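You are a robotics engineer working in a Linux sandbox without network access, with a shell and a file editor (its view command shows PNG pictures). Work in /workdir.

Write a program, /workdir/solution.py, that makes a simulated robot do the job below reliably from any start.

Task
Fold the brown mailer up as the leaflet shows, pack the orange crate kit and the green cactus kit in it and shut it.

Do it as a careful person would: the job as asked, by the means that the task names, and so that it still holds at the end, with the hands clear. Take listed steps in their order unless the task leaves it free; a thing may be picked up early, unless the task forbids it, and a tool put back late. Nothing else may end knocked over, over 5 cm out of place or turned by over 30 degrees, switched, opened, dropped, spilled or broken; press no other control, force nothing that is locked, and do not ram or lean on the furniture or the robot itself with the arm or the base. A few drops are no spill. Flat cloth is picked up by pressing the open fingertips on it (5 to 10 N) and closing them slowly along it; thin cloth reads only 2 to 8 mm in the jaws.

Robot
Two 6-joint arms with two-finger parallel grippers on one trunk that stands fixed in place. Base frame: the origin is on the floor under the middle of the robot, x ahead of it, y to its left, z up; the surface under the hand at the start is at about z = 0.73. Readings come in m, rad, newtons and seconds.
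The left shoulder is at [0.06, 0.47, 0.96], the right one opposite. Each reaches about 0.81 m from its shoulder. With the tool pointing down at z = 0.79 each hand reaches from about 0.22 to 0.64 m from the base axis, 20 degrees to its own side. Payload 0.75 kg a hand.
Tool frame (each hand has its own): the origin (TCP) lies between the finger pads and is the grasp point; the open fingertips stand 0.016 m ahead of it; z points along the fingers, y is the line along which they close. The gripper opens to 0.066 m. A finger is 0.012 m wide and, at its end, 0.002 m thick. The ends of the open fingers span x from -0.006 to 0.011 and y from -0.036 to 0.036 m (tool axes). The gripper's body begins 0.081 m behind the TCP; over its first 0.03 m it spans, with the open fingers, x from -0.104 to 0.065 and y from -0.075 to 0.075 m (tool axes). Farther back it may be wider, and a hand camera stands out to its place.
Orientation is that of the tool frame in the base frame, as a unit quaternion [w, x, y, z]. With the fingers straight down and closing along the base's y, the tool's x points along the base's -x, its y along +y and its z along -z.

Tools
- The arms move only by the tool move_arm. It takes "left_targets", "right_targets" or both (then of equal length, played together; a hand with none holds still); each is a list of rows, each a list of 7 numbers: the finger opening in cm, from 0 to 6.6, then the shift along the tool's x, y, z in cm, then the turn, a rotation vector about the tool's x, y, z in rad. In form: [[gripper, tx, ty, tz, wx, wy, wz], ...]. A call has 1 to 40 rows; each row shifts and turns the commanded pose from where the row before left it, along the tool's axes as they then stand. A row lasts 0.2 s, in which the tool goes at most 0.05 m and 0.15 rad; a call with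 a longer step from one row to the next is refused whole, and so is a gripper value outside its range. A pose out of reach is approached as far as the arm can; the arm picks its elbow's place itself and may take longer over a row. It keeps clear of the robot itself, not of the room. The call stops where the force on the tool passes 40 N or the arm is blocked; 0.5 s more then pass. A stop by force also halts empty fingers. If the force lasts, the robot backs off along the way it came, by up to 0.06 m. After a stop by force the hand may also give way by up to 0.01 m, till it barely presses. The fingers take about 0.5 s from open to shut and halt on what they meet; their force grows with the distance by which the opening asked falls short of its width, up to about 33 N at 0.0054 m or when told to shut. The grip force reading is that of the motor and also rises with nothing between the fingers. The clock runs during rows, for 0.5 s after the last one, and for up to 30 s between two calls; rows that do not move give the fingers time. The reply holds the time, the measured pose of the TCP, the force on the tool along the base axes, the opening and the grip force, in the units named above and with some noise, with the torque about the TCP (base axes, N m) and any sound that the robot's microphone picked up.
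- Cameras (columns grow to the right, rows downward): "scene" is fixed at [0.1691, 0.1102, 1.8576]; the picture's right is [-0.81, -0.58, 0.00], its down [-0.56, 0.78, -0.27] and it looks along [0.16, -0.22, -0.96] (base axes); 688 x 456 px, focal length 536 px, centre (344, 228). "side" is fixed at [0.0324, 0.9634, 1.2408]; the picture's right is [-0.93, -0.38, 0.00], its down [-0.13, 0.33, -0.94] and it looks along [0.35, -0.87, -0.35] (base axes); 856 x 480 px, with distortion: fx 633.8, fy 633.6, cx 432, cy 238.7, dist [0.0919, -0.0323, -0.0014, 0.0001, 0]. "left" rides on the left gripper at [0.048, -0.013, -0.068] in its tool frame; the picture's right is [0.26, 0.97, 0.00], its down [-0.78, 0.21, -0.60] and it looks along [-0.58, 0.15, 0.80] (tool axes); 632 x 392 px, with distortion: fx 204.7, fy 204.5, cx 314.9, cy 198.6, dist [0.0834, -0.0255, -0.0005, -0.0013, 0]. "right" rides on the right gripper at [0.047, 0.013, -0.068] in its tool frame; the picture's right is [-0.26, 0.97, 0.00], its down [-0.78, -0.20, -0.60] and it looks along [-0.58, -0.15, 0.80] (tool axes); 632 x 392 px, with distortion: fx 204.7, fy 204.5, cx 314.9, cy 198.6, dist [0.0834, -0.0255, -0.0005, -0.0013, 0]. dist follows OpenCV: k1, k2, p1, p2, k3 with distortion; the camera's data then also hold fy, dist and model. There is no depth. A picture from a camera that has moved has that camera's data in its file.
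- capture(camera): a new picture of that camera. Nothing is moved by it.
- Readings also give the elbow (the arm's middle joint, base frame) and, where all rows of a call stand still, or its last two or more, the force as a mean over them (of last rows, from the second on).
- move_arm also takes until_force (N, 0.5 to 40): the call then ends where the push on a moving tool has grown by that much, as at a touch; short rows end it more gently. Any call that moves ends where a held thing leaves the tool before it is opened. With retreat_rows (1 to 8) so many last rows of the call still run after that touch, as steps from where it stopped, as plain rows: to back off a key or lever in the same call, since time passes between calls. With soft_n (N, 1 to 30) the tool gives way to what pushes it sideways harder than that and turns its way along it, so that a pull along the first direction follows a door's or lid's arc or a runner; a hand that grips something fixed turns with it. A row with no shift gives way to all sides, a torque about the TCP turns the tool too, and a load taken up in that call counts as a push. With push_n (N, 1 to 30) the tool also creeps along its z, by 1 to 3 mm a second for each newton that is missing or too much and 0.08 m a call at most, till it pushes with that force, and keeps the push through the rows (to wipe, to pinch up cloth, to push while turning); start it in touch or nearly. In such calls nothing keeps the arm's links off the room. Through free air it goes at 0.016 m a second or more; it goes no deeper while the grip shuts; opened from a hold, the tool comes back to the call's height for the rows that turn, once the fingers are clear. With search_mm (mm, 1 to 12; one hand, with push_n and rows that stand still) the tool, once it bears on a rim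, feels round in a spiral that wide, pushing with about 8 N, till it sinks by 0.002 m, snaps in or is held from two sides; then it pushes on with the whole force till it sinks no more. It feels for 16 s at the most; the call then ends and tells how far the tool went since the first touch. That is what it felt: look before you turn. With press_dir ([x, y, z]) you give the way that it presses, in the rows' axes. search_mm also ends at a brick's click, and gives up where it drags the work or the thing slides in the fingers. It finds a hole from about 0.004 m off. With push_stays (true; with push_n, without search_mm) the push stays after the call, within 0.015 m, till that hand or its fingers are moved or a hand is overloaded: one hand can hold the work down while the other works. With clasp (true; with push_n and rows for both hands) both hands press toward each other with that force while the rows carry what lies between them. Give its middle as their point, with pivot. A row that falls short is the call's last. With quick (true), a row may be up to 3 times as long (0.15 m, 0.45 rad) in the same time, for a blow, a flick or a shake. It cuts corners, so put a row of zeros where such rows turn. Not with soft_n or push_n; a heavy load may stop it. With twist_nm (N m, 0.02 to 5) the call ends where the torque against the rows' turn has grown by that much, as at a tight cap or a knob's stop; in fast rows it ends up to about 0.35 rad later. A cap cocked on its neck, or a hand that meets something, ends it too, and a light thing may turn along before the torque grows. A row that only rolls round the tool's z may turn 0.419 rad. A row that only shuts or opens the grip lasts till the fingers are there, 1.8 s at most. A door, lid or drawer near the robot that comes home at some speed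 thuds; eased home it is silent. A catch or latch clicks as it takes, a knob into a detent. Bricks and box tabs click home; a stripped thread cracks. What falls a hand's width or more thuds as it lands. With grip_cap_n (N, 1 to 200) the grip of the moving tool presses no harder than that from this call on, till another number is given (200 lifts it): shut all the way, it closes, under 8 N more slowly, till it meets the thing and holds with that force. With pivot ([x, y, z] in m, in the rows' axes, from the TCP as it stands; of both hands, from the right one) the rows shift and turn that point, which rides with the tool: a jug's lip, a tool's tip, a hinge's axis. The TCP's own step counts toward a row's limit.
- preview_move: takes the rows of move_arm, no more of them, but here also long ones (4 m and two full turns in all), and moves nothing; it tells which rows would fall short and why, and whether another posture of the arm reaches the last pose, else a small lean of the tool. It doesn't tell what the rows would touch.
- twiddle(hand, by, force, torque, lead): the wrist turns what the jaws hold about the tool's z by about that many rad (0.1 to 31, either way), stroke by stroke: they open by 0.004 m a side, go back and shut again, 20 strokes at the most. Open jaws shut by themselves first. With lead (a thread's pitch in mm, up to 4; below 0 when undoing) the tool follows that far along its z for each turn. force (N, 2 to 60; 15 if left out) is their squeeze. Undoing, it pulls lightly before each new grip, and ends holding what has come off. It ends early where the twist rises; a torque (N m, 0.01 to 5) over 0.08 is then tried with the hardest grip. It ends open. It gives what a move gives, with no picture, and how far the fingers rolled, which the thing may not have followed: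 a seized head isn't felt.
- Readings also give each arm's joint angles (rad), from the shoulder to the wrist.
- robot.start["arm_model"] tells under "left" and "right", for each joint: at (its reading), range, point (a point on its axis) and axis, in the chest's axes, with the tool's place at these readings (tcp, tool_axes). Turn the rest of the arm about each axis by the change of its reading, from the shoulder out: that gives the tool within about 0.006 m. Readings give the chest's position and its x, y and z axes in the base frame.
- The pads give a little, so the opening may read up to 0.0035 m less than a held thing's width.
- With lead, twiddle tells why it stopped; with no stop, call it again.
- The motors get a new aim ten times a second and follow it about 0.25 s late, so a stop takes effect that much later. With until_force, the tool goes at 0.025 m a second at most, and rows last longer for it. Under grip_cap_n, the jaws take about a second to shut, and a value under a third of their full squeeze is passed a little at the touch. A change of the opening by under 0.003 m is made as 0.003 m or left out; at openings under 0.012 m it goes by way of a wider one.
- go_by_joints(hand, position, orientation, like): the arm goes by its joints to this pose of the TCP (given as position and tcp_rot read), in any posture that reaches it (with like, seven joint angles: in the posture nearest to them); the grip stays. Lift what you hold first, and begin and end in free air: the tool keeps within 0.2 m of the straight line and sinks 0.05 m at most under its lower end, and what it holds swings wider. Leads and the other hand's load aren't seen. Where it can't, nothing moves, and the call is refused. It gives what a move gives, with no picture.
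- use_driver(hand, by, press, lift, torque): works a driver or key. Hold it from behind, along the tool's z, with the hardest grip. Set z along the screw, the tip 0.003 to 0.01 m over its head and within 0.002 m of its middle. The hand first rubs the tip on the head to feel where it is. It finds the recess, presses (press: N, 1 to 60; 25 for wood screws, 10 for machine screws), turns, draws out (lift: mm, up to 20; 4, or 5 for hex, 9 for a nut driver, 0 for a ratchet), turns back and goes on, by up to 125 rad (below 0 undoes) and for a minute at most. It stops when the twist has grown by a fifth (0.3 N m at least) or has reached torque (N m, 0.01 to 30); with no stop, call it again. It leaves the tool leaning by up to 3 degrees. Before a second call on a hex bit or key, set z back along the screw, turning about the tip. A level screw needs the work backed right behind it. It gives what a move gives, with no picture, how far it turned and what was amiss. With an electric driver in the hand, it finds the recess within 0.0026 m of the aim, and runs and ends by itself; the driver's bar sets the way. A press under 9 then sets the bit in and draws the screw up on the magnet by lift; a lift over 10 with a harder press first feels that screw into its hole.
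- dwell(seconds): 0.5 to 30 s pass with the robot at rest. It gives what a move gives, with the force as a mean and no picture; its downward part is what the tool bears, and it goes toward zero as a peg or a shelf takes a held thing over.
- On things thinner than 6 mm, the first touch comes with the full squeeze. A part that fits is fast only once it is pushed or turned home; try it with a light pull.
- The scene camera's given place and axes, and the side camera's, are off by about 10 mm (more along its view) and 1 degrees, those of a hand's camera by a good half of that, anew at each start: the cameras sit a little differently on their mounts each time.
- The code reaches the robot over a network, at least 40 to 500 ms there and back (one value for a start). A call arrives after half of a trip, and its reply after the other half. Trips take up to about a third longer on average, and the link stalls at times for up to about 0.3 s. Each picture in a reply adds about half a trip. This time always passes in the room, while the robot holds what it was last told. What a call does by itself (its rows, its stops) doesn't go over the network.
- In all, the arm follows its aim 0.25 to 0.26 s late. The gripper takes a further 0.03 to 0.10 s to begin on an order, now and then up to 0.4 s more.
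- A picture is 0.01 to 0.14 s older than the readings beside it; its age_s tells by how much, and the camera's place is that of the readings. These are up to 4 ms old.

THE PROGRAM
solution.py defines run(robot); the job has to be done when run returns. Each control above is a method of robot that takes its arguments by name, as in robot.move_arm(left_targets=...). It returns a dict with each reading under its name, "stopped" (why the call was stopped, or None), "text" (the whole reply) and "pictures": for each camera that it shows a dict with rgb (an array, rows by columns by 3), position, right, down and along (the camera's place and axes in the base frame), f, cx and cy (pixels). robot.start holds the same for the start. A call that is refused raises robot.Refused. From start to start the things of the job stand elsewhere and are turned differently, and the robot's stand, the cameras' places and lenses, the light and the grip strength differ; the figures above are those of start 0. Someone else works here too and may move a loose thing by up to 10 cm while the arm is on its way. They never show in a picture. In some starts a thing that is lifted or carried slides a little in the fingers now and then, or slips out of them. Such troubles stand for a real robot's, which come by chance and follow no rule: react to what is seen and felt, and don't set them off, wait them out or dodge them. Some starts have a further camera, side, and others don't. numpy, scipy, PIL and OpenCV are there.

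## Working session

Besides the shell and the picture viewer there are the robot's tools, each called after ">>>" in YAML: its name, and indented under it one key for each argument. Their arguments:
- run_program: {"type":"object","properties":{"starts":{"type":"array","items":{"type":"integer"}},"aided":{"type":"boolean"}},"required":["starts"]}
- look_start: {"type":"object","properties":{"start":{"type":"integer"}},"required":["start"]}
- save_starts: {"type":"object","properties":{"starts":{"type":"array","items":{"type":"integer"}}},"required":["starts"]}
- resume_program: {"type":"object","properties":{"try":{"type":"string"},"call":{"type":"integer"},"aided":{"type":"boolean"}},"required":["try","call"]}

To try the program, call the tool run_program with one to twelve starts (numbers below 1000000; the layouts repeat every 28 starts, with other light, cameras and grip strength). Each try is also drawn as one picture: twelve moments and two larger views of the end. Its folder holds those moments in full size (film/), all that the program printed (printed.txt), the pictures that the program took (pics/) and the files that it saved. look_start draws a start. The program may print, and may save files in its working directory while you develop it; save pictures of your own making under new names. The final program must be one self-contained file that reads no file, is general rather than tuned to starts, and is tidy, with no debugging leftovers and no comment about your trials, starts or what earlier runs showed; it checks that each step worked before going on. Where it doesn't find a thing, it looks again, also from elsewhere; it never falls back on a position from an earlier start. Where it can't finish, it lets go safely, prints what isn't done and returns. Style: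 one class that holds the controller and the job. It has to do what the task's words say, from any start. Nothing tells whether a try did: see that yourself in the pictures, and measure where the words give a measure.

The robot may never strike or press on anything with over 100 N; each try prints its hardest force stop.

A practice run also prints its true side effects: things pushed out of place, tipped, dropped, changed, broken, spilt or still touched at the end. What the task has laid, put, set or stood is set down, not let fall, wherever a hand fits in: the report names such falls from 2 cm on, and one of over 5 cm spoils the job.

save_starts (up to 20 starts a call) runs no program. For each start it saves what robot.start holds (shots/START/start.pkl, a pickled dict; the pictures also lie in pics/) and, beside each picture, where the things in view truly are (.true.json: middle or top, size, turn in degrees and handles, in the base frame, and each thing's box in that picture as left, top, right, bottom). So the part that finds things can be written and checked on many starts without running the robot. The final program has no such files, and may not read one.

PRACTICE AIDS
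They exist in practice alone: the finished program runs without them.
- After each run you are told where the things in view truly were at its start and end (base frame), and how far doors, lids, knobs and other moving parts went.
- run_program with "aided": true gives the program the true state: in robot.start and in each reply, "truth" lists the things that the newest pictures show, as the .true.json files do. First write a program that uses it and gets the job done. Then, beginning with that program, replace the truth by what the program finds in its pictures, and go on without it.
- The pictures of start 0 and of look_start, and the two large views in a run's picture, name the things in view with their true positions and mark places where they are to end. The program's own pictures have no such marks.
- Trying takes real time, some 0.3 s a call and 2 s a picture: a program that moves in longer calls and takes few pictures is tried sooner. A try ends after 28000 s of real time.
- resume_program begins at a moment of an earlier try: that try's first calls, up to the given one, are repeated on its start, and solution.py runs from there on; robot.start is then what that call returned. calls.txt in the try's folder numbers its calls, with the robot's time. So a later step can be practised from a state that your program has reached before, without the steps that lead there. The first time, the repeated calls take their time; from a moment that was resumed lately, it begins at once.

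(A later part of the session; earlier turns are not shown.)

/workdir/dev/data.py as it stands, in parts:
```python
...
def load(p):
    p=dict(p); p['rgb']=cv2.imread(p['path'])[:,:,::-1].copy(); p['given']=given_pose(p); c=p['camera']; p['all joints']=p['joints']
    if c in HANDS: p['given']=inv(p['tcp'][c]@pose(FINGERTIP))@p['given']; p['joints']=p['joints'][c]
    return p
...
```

View /workdir/tmp/a.png

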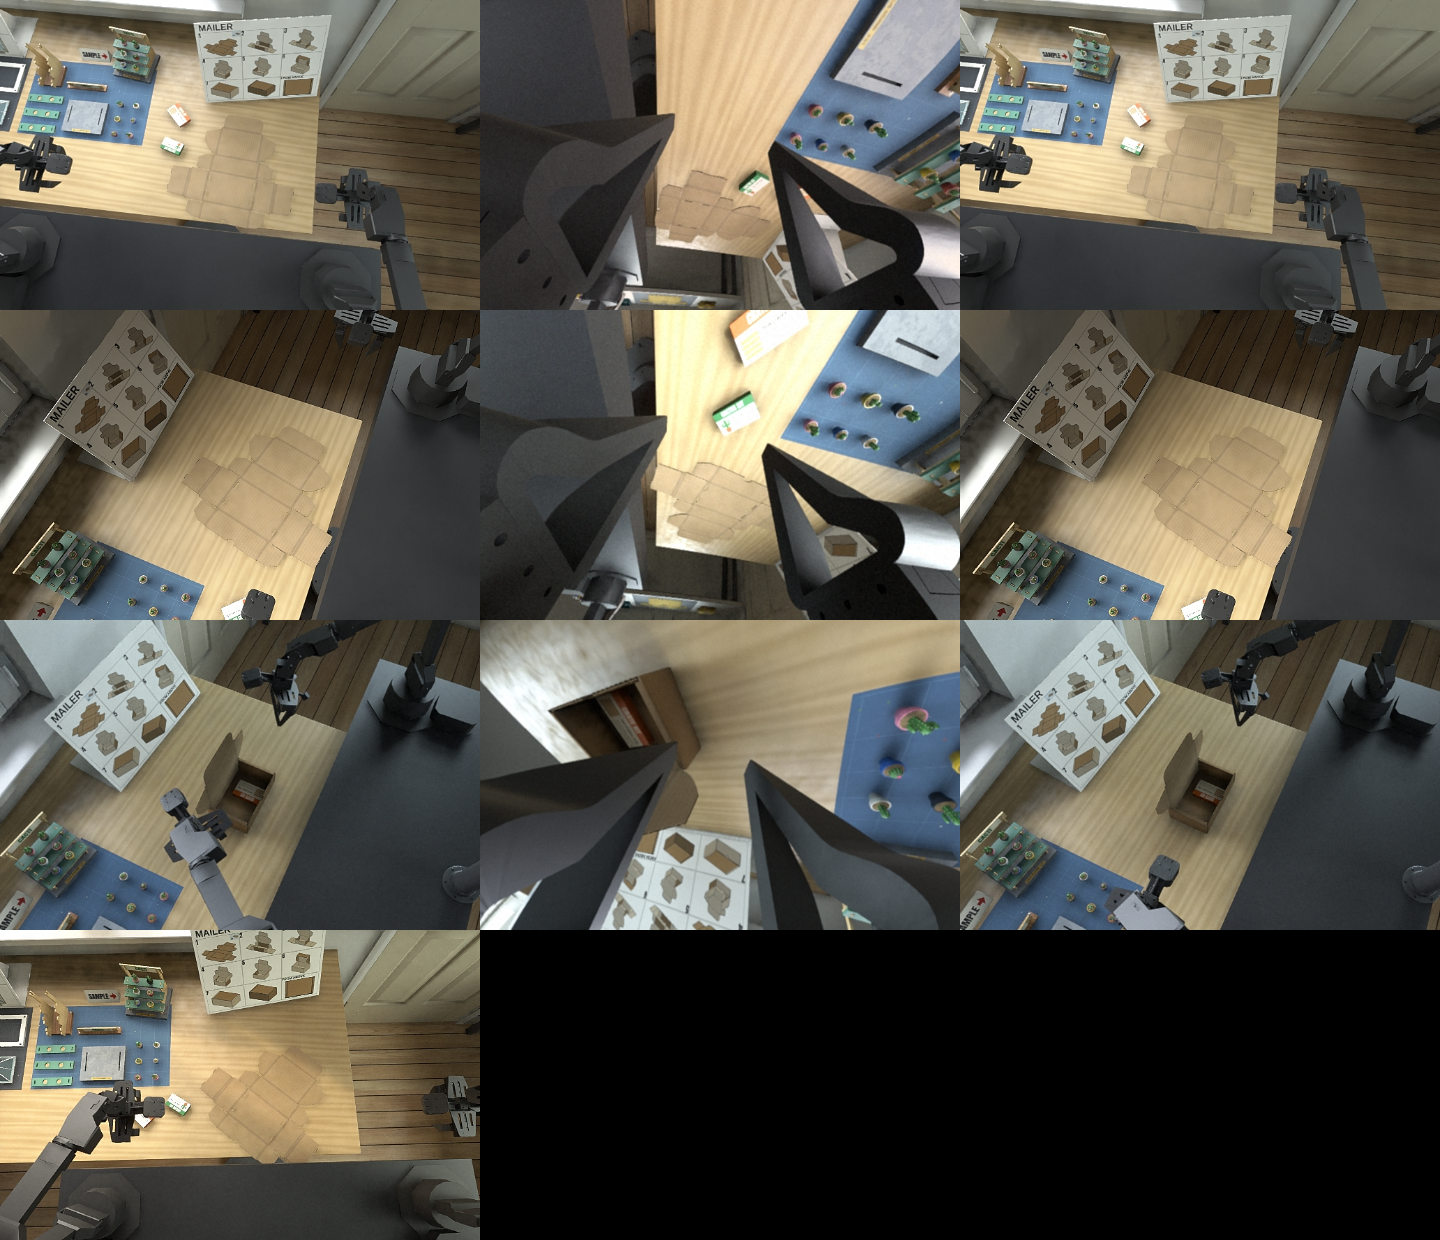

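```bash
cd /workdir && cat > dev/moved.py <<'EOF'
import sys,pickle,numpy as np
for s in sys.argv[2:]:
    L,P=pickle.load(open(f'/workdir/runs/{sys.argv[1]}_start{s}/log.pkl','rb')); last={}
    for r in sorted(L+P,key=lambda r:r['ncall']):
        T=r.get('truth',{}); T=T if isinstance(T,dict) else {t['name']:t for t in T}
        for n,t in T.items():
            if 'centre' not in t or 'mailer' in n or 'kit' in n or 'now' in t or 'board' in n: continue
            c=np.array(t['centre'])
            if n in last and np.linalg.norm(c-last[n][0])>.002: print(s,n,last[n][0],'->',c,'calls',last[n][1],last[n][2],'..',r['ncall'],r['where'])
            last[n]=c,r['ncall'],r['where']
EOF
python3 dev/moved.py 112 210 221 197 205 201 203 212 220 207 | cut -c1-200 | head -20; python3 - <<'EOF'
import json,glob
for n in range(28):
    T={t['name']:t for f in glob.glob(f'/workdir/shots/{n}/pics/*.true.json') for t in json.load(open(f))['things']}
    print(n,[(a[:4],t['centre'][:2]) for a,t in T.items() if 'pink' in a or 'board' in a][:1],end='; ')
print([ (a,t['size'],t['foot_top_z']) for a,t in T.items() if 'cactus' in a])
EOF
```

```text
210 pink-potted cactus [0.43  0.165 0.753] -> [0.43  0.172 0.753] calls 62 <genexpr>>press_blank:1345 .. 73 <genexpr>>press_blank:1332
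210 pink-potted cactus [0.43  0.172 0.753] -> [0.442 0.175 0.753] calls 148 lift_lid:1526 .. 149 drag>slide:1135
210 blue-potted cactus [0.49  0.165 0.745] -> [0.503 0.164 0.745] calls 177  .. 217 fold_front>stand_by:1109
210 pink-potted cactus [0.445 0.18  0.753] -> [0.44  0.19  0.753] calls 221  .. 285 fold_ears>leave_floor:1635
210 pink-potted cactus [0.44  0.19  0.753] -> [0.434 0.189 0.754] calls 316 fold_ears>fold_ear:1666 .. 318 fold_ears>fold_ear:1669
210 pink-potted cactus [0.434 0.189 0.754] -> [0.388 0.227 0.742] calls 318 fold_ears>fold_ear:1669 .. 323 fold_ears>fold_ear:1673
210 pink-potted cactus [0.388 0.226 0.742] -> [0.387 0.216 0.74 ] calls 508 fold_side>raise_side:1697 .. 510 fold_side>raise_side:1700
210 red-potted cactus [0.431 0.224 0.746] -> [0.43  0.208 0.74 ] calls 525 fold_side>close_side:1803 .. 553 fold_side:1913
221 pink-potted cactus [0.43  0.165 0.753] -> [0.426 0.18  0.753] calls 78 press_blank>try_move:1229 .. 104 <genexpr>>press_blank:1332
221 pink-potted cactus [0.426 0.18  0.753] -> [0.427 0.182 0.753] calls 184 lever_front:1553 .. 185 lever_front:1555
221 pink-potted cactus [0.427 0.183 0.753] -> [0.427 0.185 0.753] calls 187 lever_front:1553 .. 188 lever_front:1555
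221 pink-potted cactus [0.427 0.185 0.753] -> [0.421 0.183 0.754] calls 327 fold_ears>fold_ear:1666 .. 329 fold_ears>fold_ear:1669
221 white-potted cactus [0.55  0.165 0.749] -> [0.521 0.163 0.741] calls 328 fold_ears>fold_ear:1667 .. 329 fold_ears>fold_ear:1669
221 pink-potted cactus [0.421 0.183 0.754] -> [0.386 0.244 0.742] calls 329 fold_ears>fold_ear:1669 .. 340 fold_ears>fold_ear:1669
197 pink-potted cactus [0.43  0.215 0.753] -> [0.43  0.22  0.753] calls 323  .. 392 withdraw>try_move:1229
0 [('plan', [0.547, 0.574])]; 1 [('pink', [0.43, 0.215])]; 2 []; 3 [('pink', [0.48, 0.265])]; 4 [('pink', [0.43, 0.215])]; 5 []; 6 [('pink', [0.48, 0.365])]; 7 [('plan', [0.547, 0.674])]; 8 [('pink', [0.48, 0.265])]; 9 [('plan', [0.536, 0.624])]; 10 [('pink', [0.48, 0.315])]; 11 [('pink', [0.48, 0.215])]; 12 [('plan', [0.586, 0.574])]; 13 []; 14 [('plan', [0.547, 0.524])]; 15 [('plan', [0.597, 0.624])]; 16 [('plan', [0.536, 0.674])]; 17 []; 18 [('pink', [0.48, 0.365])]; 19 [('pink', [0.43, 0.315])]; 20 [('pink', [0.43, 0.315])]; 21 []; 22 []; 23 [('pink', [0.48, 0.365])]; 24 [('plan', [0.586, 0.624])]; 25 [('pink', [0.43, 0.165])]; 26 [('pink', [0.43, 0.215])]; 27 []; [('green cactus kit', [0.075, 0.045, 0.018], [0.73, 0.748])]
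```

```bash
cd /workdir && W=150 dev/LG 112 203 'lfe|lbe|L|rw|rfe|rbe' | awk '/== 10/,/mishap: the side/' | grep -v "  ear " | cut -c1-130 | tail -24; echo; W=150 dev/LG 112 197 'lfe|lbe|L|rw|rfe|rbe' | awk '/== 11/,/twist/' | cut -c1-130; echo;  W=150 dev/LG 112 212 'lfe|lbe|L|rw|rfe|rbe|ro|rt|ri' | awk '/== 12/,/mishap/' | cut -c1-130
```

```text
   hoped 0.242 unchanged 0.220 True
330 look44 fold_ears>fold_ear:1666 q0.24 B~50 | 397,-44,-96 F=81 B=54
   hoped 0.331 unchanged 0.295 True
343 look45 fold_ears:1651 q0.33 F~74 B~53 | 404,-50,-98
== 11 fold the right side wall (call 344, 598s, real cpu 105s)
349 look46 hold_floor>hold:1120 q0.31 B~53 | 404,-50,-98 F=73 B=56
354 look47 square>hold:1120 q0.28  | 404,-50,-98 F=73 B=56
364 look48 hold_floor>square:1168 q0.25  | 409,-48,-94 F=73 B=56
   STOPPED drag>slide:1140 stopped in row 1 (left hand): the force on the tool passed its limit at 40 N (the readings
372 look49 hold_floor>drag:1151 q0.25  | 390,-34,-94 F=74 B=59
377 look50 raise_side>pry:1191 q0.27  | 389,-34,-94 F=74 B=59
379   squeezed le18,-29,2 g26.0 re-22,-8,1 g66.0 | 375,-12,-93 F=72 B=60
   hoped 0.287 unchanged 0.287 True
385 look51 raise_side:1693 q0.29  | 377,-4,-93 F=73 B=60
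389 look52 raise_side>pry:1191 q0.26  | 378,-3,-93 F=73 B=60
391   squeezed le16,-29,2 g26.0 re-18,-5,1 g66.0 | 377,14,-93 F=73 B=60
   hoped 0.290 unchanged 0.289 True
397 look53 raise_side:1693 q0.29  | 378,21,-93 F=73 B=60
401 look54 raise_side>pry:1191 q0.25  | 379,22,-93 F=73 B=60
403   squeezed le16,-30,2 g26.0 re-22,-9,2 g66.0 | 378,43,-95 F=73 B=60
   hoped 0.035 unchanged 0.021 True
   hoped 0.247 unchanged 0.242 True
409 look55 raise_side:1693 q0.25  | 381,51,-95 F=73 B=60
409   mishap: the side flap's edge did not come up le12,-27,2 g25.4 re1,2,-1 g66.0 | 381,51,-95 F=73 B=60

== 11 fold the right side wall (call 323, 514s, real cpu 103s)
328 look43 hold_floor>hold:1120 q0.28 B~55 | 401,-43,-94 F=79 B=58
333 look44 square>hold:1120 q0.24 B~54 | 402,-44,-94 F=79 B=58
342 look45 hold_floor>square:1168 q0.25  | 404,-44,-92 F=79 B=58
349 look46 hold_floor>drag:1151 q0.26  | 398,-30,-92 F=79 B=59
354 look47 raise_side>pry:1191 q0.25 B~56 | 398,-29,-92 F=79 B=59
356   squeezed le5,-4,1 g25.4 re-5,-1,-0 g65.9 | 396,-26,-91 F=78 B=59
   hoped 0.270 unchanged 0.268 True
362 look48 raise_side:1693 q0.27 rt~0 ri~7 | 392,-20,-91 F=77 B=59 rt=8
366 look49 raise_side>pry:1191 q0.26 B~56 rt~0 ri~8 | 392,-20,-91 F=77 B=59 rt=8
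368   squeezed le6,-9,1 g25.8 re-4,-2,-1 g65.9 | 392,-20,-91 F=77 B=59 rt=8
   hoped 0.286 unchanged 0.285 True
374 look50 raise_side:1693 q0.29 rt~0 ri~12 | 391,-15,-90 F=77 B=59 rt=9
378 look51 raise_side>pry:1191 q0.24 rt~0 ri~11 | 391,-15,-90 F=77 B=59 rt=9
380   squeezed le7,-13,1 g25.9 re-10,-2,1 g65.9 | 390,-11,-90 F=77 B=59 rt=10
   hoped 0.282 unchanged 0.283 True
386 look52 raise_side:1693 q0.28 rt~0 ri~11 | 389,-8,-89 F=77 B=59 rt=9
386   mishap: the side flap's edge did not come up le7,-14,1 g25.9 re2,-2,-1 g65.8 | 389,-8,-89 F=77 B=59 rt=9
   hoped 0.309 unchanged 0.309 False
396 look53  q0.32 rt~0 ri~11 | 388,-7,-89 rt=9
401 look54 hold_floor>hold:1120 q0.32 B~56 | 388,-7,-89 F=74 B=59
407 look55 hold_floor>drag:1151 q0.32 B~56 ri~13 | 396,-27,-88 F=74 B=60
   hoped 0.318 unchanged 0.144 True
415 look56 raise_side:1704 q0.32 B~56 rt~6 ri~14 | 396,-26,-88 F=74 B=60 ro=34 rt=17 ri=3
418   twist le-3,2,1 g26.1 re0,1,1 g2.1 | 396,-26,-88 F=74 B=60 ro=6 rt=83 ri=6

== 12 fold the left side wall (call 436, 816s, real cpu 138s)
441 look56 hold_floor>hold:1120 q0.28  | 394,-28,-90 F=88 B=91
447 look57 raise_side>pry:1191 q0.23 E1,-0,1  | 391,-28,-92 F=88 B=89
449   squeezed le1,-0,-0 g66.1 re-3,1,2 g25.7 | 391,-27,-92 F=88 B=89
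   hoped 0.230 unchanged 0.198 True
455 look58 raise_side:1693 q0.23 li~31 | 391,-27,-92 F=88 B=89 li=-15
   hoped 0.217 unchanged 0.162 True
462 look59 raise_side:1704 q0.22 lo~45 li~16 | 391,-27,-92 F=88 B=89 li=-14
464   mishap: the jaws missed the side flap le-0,-1,-2 g0.0 re-3,1,2 g25.7 | 391,-27,-92 F=88 B=89 lo=35 li=-15
```

```bash
cd /workdir && cat dev/calls.py; cat dev/looks.py | head -20
```

```text
"""calls.py run start c0 c1 : per call, the true mailer pose and both fingertips in its frame"""
import sys,glob,pickle; sys.path.insert(0,'/workdir/dev')
from run import *
run,start,c0,c1=sys.argv[1:5]
d=glob.glob(f'/workdir/runs/{int(run):03d}_start{start}')[0]
log,pics=pickle.load(open(d+'/log.pkl','rb'))
s=Aided.__new__(Aided); s.__dict__.update(pickle.load(open(sorted(glob.glob(d+'/ck_*'))[-1],'rb'))); s.truth=dict(s.truth)
I=lambda v:','.join(f'{x:.0f}' for x in v)
for r in log:
    seen={t['name'].replace('brown mailer ',''):t for t in r.get('truth',[])}; s.truth.update(seen)
    if int(c0)<=r['ncall']<=int(c1):
        s.note(r); s.state=r['state'].copy(); s.state[-3:]=s.true_place()+s.gauge; B=inv(s.mailer()); o=''
        for h in HANDS:
            if h+'_targets' in r['args'] or r['call']!='move_arm':
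                T=B@s.tip(h); o+=f" {h[0]}({I(T[:3,3]*1000)}) goal({I((B@r['goal'][h][0])[:3,3]*1000)}) g{r[h+'_finger_gap']*1000:.0f} F({I(B[:3,:3]@r[h+'_ft_force'])})"
        print(r['ncall'],r['where'].split('>')[-1],I(s.true_place()*[1e3,1e3,57.3]),o,s.angles(seen) if os.environ.get('A') else '',(r['stopped'] or '')[:20])
"""python3 dev/looks.py run start look... : the pictures of these looks, one row each"""
import sys,pickle,glob,cv2,numpy as np
d=glob.glob(f'/workdir/runs/{int(sys.argv[1]):03d}_start{sys.argv[2]}')[0]; log,pics=pickle.load(open(d+'/log.pkl','rb')); rows=[]
for n in map(int,sys.argv[3:]):
    r=[cv2.imread(d+'/'+p['file']) for p in pics if p['look']==n and p['names'] is not None]
    r=[cv2.resize(i,(int(i.shape[1]*310/i.shape[0]),310),interpolation=cv2.INTER_AREA) for i in r]; r=np.hstack(r); rows.append(np.pad(r,((0,0),(0,max(0,1500-r.shape[1])),(0,0)))[:,:1500])
cv2.imwrite('/workdir/tmp/a.png',np.vstack(rows))
```

```bash
cd /workdir && python3 dev/calls.py 112 203 349 382 | grep -v "^[0-9]* *$" | cut -c1-150; echo; A=1 python3 dev/calls.py 112 212 447 453 | sed -E 's/ (F|B|L|ro|rt|ri|rw|rfe|rbe|lfe|lbe)=-?[0-9]+//g' | cut -c1-170;  A=1 python3 dev/calls.py 112 197 354 359 | sed -E 's/ (F|B|L|rw|rfe|rbe|lfe|lbe)=-?[0-9]+//g' | cut -c1-170; grep -h -A1 squeezed runs/112*/log.txt | grep -o -E "squeezed le[-0-9,]+ g[0-9.]+ re[-0-9,]+" | head -50 | awk '{printf "%s %s %s; ", $2,$3,$4}'
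```

```text
350 hold:1122 404,-50,-98  l(-18,-11,5) goal(-17,-18,3) g26 F(-1,-1,22)  
351 hold:1119 404,-50,-98  r(170,-3,35) goal(173,-3,33) g0 F(5,-5,2)  
355 hold:1122 404,-50,-98  r(170,-3,3) goal(173,-2,3) g0 F(3,-4,16)  
356 square:1160 404,-50,-98  l(-18,-11,5) goal(-17,-18,3) g26 F(4,5,14)  
357 slide:1135 408,-48,-95  r(169,4,3) goal(174,11,3) g0 F(5,-16,20)  
358 slide:1140 409,-48,-94  r(169,4,3) goal(176,12,3) g0 F(3,-17,19)  
359 slide:1142 409,-48,-94  r(169,4,3) goal(172,5,3) g0 F(-5,8,4)  
360 square:1164 409,-48,-94  l(-17,-12,5) goal(-16,-21,3) g26 F(10,11,18)  
361 lift:1126 409,-48,-94  r(168,3,91) goal(172,5,93) g0 F(0,1,-6)  
365 slide:1135 393,-31,-94  l(-22,-17,5) goal(-17,-21,3) g26 F(9,10,10)  
366 slide:1140 393,-31,-94  l(-22,-17,5) goal(-12,-16,3) g26 F(-15,-11,26)  
367 slide:1140 395,-33,-94  l(-22,-18,5) goal(-10,-12,3) g26 F(2,3,2)  stopped in row 1 (le
368 slide:1140 396,-38,-94  l(-22,-18,5) goal(-15,-14,3) g26 F(-13,-8,16) r(178,17,93) goal(181,18,93) g0 F(1,-2,-4)  
369 slide:1142 390,-34,-94  l(-22,-19,5) goal(-17,-21,3) g26 F(8,9,8)  
373 fold_side:1887 389,-34,-94  r(187,-18,107) goal(188,-20,110) g66 F(-5,8,-3)  
374 pry:1190 389,-34,-94  r(196,1,30) goal(193,-0,31) g66 F(2,-6,3)  
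378 pry:1192 389,-33,-94  r(197,1,7) goal(194,-1,6) g66 F(1,-2,17)  
379 pry:1198 375,-12,-93  l(22,-33,5) goal(4,-4,3) g26 F(-6,2,9) r(185,4,8) goal(208,11,6) g66 F(10,-3,5)  
380 pry:1202 374,-9,-92  l(24,-34,5) goal(7,-3,3) g26 F(11,4,5) r(173,0,55) goal(185,9,58) g66 F(1,0,-6)  
381 pry:1204 377,-4,-93  l(23,-33,5) goal(12,-6,3) g26 F(8,0,8) r(185,11,90) goal(184,10,92) g66 F(-4,3,-5)  
382 raise_side:1692 377,-4,-93  r(280,9,64) goal(278,8,65) g66 F(-1,7,-5)  

448 pry:1192 391,-28,-92  l(-191,-4,6) goal(-194,-4,6) g66 F(-2,-2,12) 
449 pry:1198 391,-27,-92  l(-185,-4,6) goal(-186,-4,6) g66 F(-27,-8,9) r(22,-12,5) goal(25,-13,3) g26 F(15,2,23) 
450 pry:1202 391,-27,-92  l(-159,-4,55) goal(-160,-3,58) g66 F(-6,-1,-2) r(22,-12,5) goal(25,-13,3) g26 F(7,-1,22) lo=53 lt=-14 li=-44 
451 pry:1204 391,-27,-92  l(-166,-4,84) goal(-167,-4,86) g66 F(7,8,-3) r(22,-12,5) goal(25,-13,3) g26 F(2,0,20) lo=22 li=-15 
452 raise_side:1692 391,-27,-92  l(-248,-5,66) goal(-249,-6,65) g66 F(2,8,-5) li=-15 
355 pry:1192 398,-29,-92  r(197,-1,6) goal(195,-2,6) g65 F(2,-2,17) 
356 pry:1198 396,-26,-91  l(-11,-23,4) goal(-16,-19,3) g25 F(-5,6,11) r(186,-4,6) goal(191,-3,6) g66 F(21,-5,10) 
357 pry:1202 392,-21,-91  l(-6,-24,4) goal(-11,-15,3) g26 F(2,3,12) r(169,-1,54) goal(170,1,58) g66 F(6,1,-4) rt=27 ri=15 
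358 pry:1204 392,-20,-91  l(-5,-24,4) goal(-10,-15,3) g26 F(6,1,11) r(178,-1,86) goal(176,1,87) g66 F(-4,6,-5) rt=8 
359 raise_side:1692 392,-20,-91  r(261,0,63) goal(259,-1,65) g66 F(-1,7,-5) rt=8 
le-1,-0,1 g0.0 re-2,-3,-2; le5,-4,1 g25.4 re-5,-1,-0; le6,-9,1 g25.8 re-4,-2,-1; le7,-13,1 g25.9 re-10,-2,1; le1,-2,-0 g66.1 re-2,2,1; le1,1,1 g0.0 re-2,-0,-0; le2,-2,1 g25.2 re-3,-0,1; le3,-4,-1 g66.0 re-2,1,1; le-2,3,2 g0.0 re-1,-1,-0; le18,-29,2 g26.0 re-22,-8,1; le16,-29,2 g26.0 re-18,-5,1; le16,-30,2 g26.0 re-22,-9,2; le10,-19,2 g26.2 re-18,-5,1; le10,-22,2 g26.0 re-15,-6,1; le11,-22,2 g26.2 re-11,-4,1; le7,-16,2 g26.2 re-18,-8,2; le9,-20,2 g26.2 re-14,-4,1; le10,-22,2 g26.2 re-14,-4,1; le8,-5,2 g25.8 re-3,2,0; le8,-7,2 g26.2 re-8,-4,0; le2,-3,0 g66.1 re-2,2,1; le0,-0,2 g0.0 re-1,-1,-2; le-3,1,2 g25.7 re-3,-3,0; le1,-1,-0 g66.1 re0,2,1; le-4,5,1 g0.0 re-1,-0,-2; le-6,5,2 g25.5 re-2,1,-1; le0,1,-1 g66.1 re-3,1,1; le-1,2,1 g0.0 re-2,-0,0; le1,-6,1 g25.2 re-5,-0,1; le2,-1,-0 g66.0 re-2,4,2; le1,0,1 g0.0 re-1,-2,0; le-3,-0,1 g25.9 re-2,1,0; le1,-0,-0 g66.1 re-3,1,2; le-3,4,0 g0.0 re-1,-3,-2; le-8,4,0 g25.4 re-2,0,-0; le1,-1,1 g0.0 re-1,-2,-2; le-1,-1,1 g26.0 re-3,-3,-1; le2,-2,-0 g66.1 re2,4,1; 
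```

```bash
cd /workdir && cat > dev/latch.py <<'EOF'
import sys,re
for s in sys.argv[2:]:
    o=''
    for l in open(f'/workdir/runs/{sys.argv[1]}_start{s}/log.txt'):
        m=re.search(r's   (twist|back|closed|up|in|clamped|rocked|opened|tamp|mishap)',l); A=dict(re.findall(r' (\w+)=(-?\d+)',l)); t=re.search(r'\[o([\d.]+) t([\d.]+) tab ([\d.]+)',l)
        if l.startswith('== 11') or l.startswith('== 12'): o+='\n'+s+l[2:5]+': '; h='r' if '11' in l[:6] else 'l'
        if l.startswith('== 13'): break
        if not m or not o: continue
        k=m[1]
        if k=='twist': o+=f"tw{A.get(h+'t')} "
        if k=='up': o+=f"up(F{A.get('F','')} B{A.get('B','')} o{A.get(h+'o')} t{A.get(h+'t')}) "
        if k=='in' and t: o+=f"in{float(t[2]):.0f} "
        if k=='rocked' and t: o+=f"r{float(t[2]):.0f}"+('!' if 'CLICK' in l else '')
        if k=='opened' and t: o+=f"/{float(t[2]):.0f}{'c' if float(t[3])>79 else ''} "
        if k in('tamp','mishap'): o+=k+('!' if 'CLICK' in l else '')+' '+('\n      ' if k=='mishap' else '')
    print(o,end='')
EOF
python3 dev/latch.py 112 205 201 203 212 210 220 197 207 221
```

```text
205 11: tw86 up(F B92 o80 t62) in61 in64 r67/66 r68/64 r67/63 r68/62 r66/61 r80!/79c 
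205 12: tw83 up(F88 B89 o90 t51) in99 in76 r81!/81c 
201 11: tw90 up(F B92 o84 t57) in99 in78 r75/75c r81!/80c 
201 12: tw78 up(F89 B89 o90 t51) in99 in74 r80!/80c 
203 11: mishap 
      mishap 
      mishap 
      tw92 up(F B92 o83 t68) in81 in70 r71/71 r70/69 r80!/79c 
203 12: tw84 up(F88 B88 o90 t53) in99 in74 r80!/80c 
212 11: tw89 up(F B92 o83 t57) in79 in70 r80!/79c 
212 12: mishap 
      mishap 
      mishap 
      mishap 
      
210 11: tw93 up(F B92 o84 t73) in78 in73 r70/70 r74/73c r76/76c r79/78c r80!/80c 
210 12: tw79 up(F88 B89 o90 t59) in98 in69 r80!/80c 
220 11: tw86 up(F B92 o78 t66) in50 in60 r63/64 r67/66 r70/68 r72/68 r68/63 r69/65 r67/63 r66/63 mishap 
      up(F B92 o90 t42) in66 mishap 
      up(F B92 o84 t33) mishap 
      mishap 
      
197 11: mishap 
      tw83 up(F B92 o86 t66) in85 in69 r73/68 r80!/80c 
197 12: tw91 up(F88 B89 o90 t54) in99 in76 r82!/81c 
207 11: tw92 up(F B92 o81 t62) in65 in69 r70/69 r79/77c r80!/80c 
207 12: tw89 up(F88 B89 o90 t57) in99 in70 r80!/80c 
221 11: tw75 up(F B92 o84 t56) in66 in67 r69/68 r67/62 r62/59 r61/58 r61/57 r61/58 r61/57 r61/58 tamp tamp tamp tamp mishap 
      up(F90 B o90 t38) in52 in59 r70/62 r73/62 r62/57 r63/57 r61/56 r61/57 r60/56 r61/57 mishap 
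      up(F90 B o90 t39) in54 in59 r70/62 r74/61 r76/59 r78/60 r76/57 r78/60 r79/74c r80!/78c 
221 12: tw88 up(F88 B88 o90 t51) in99 in81 r79/78c r81!/81c 
```

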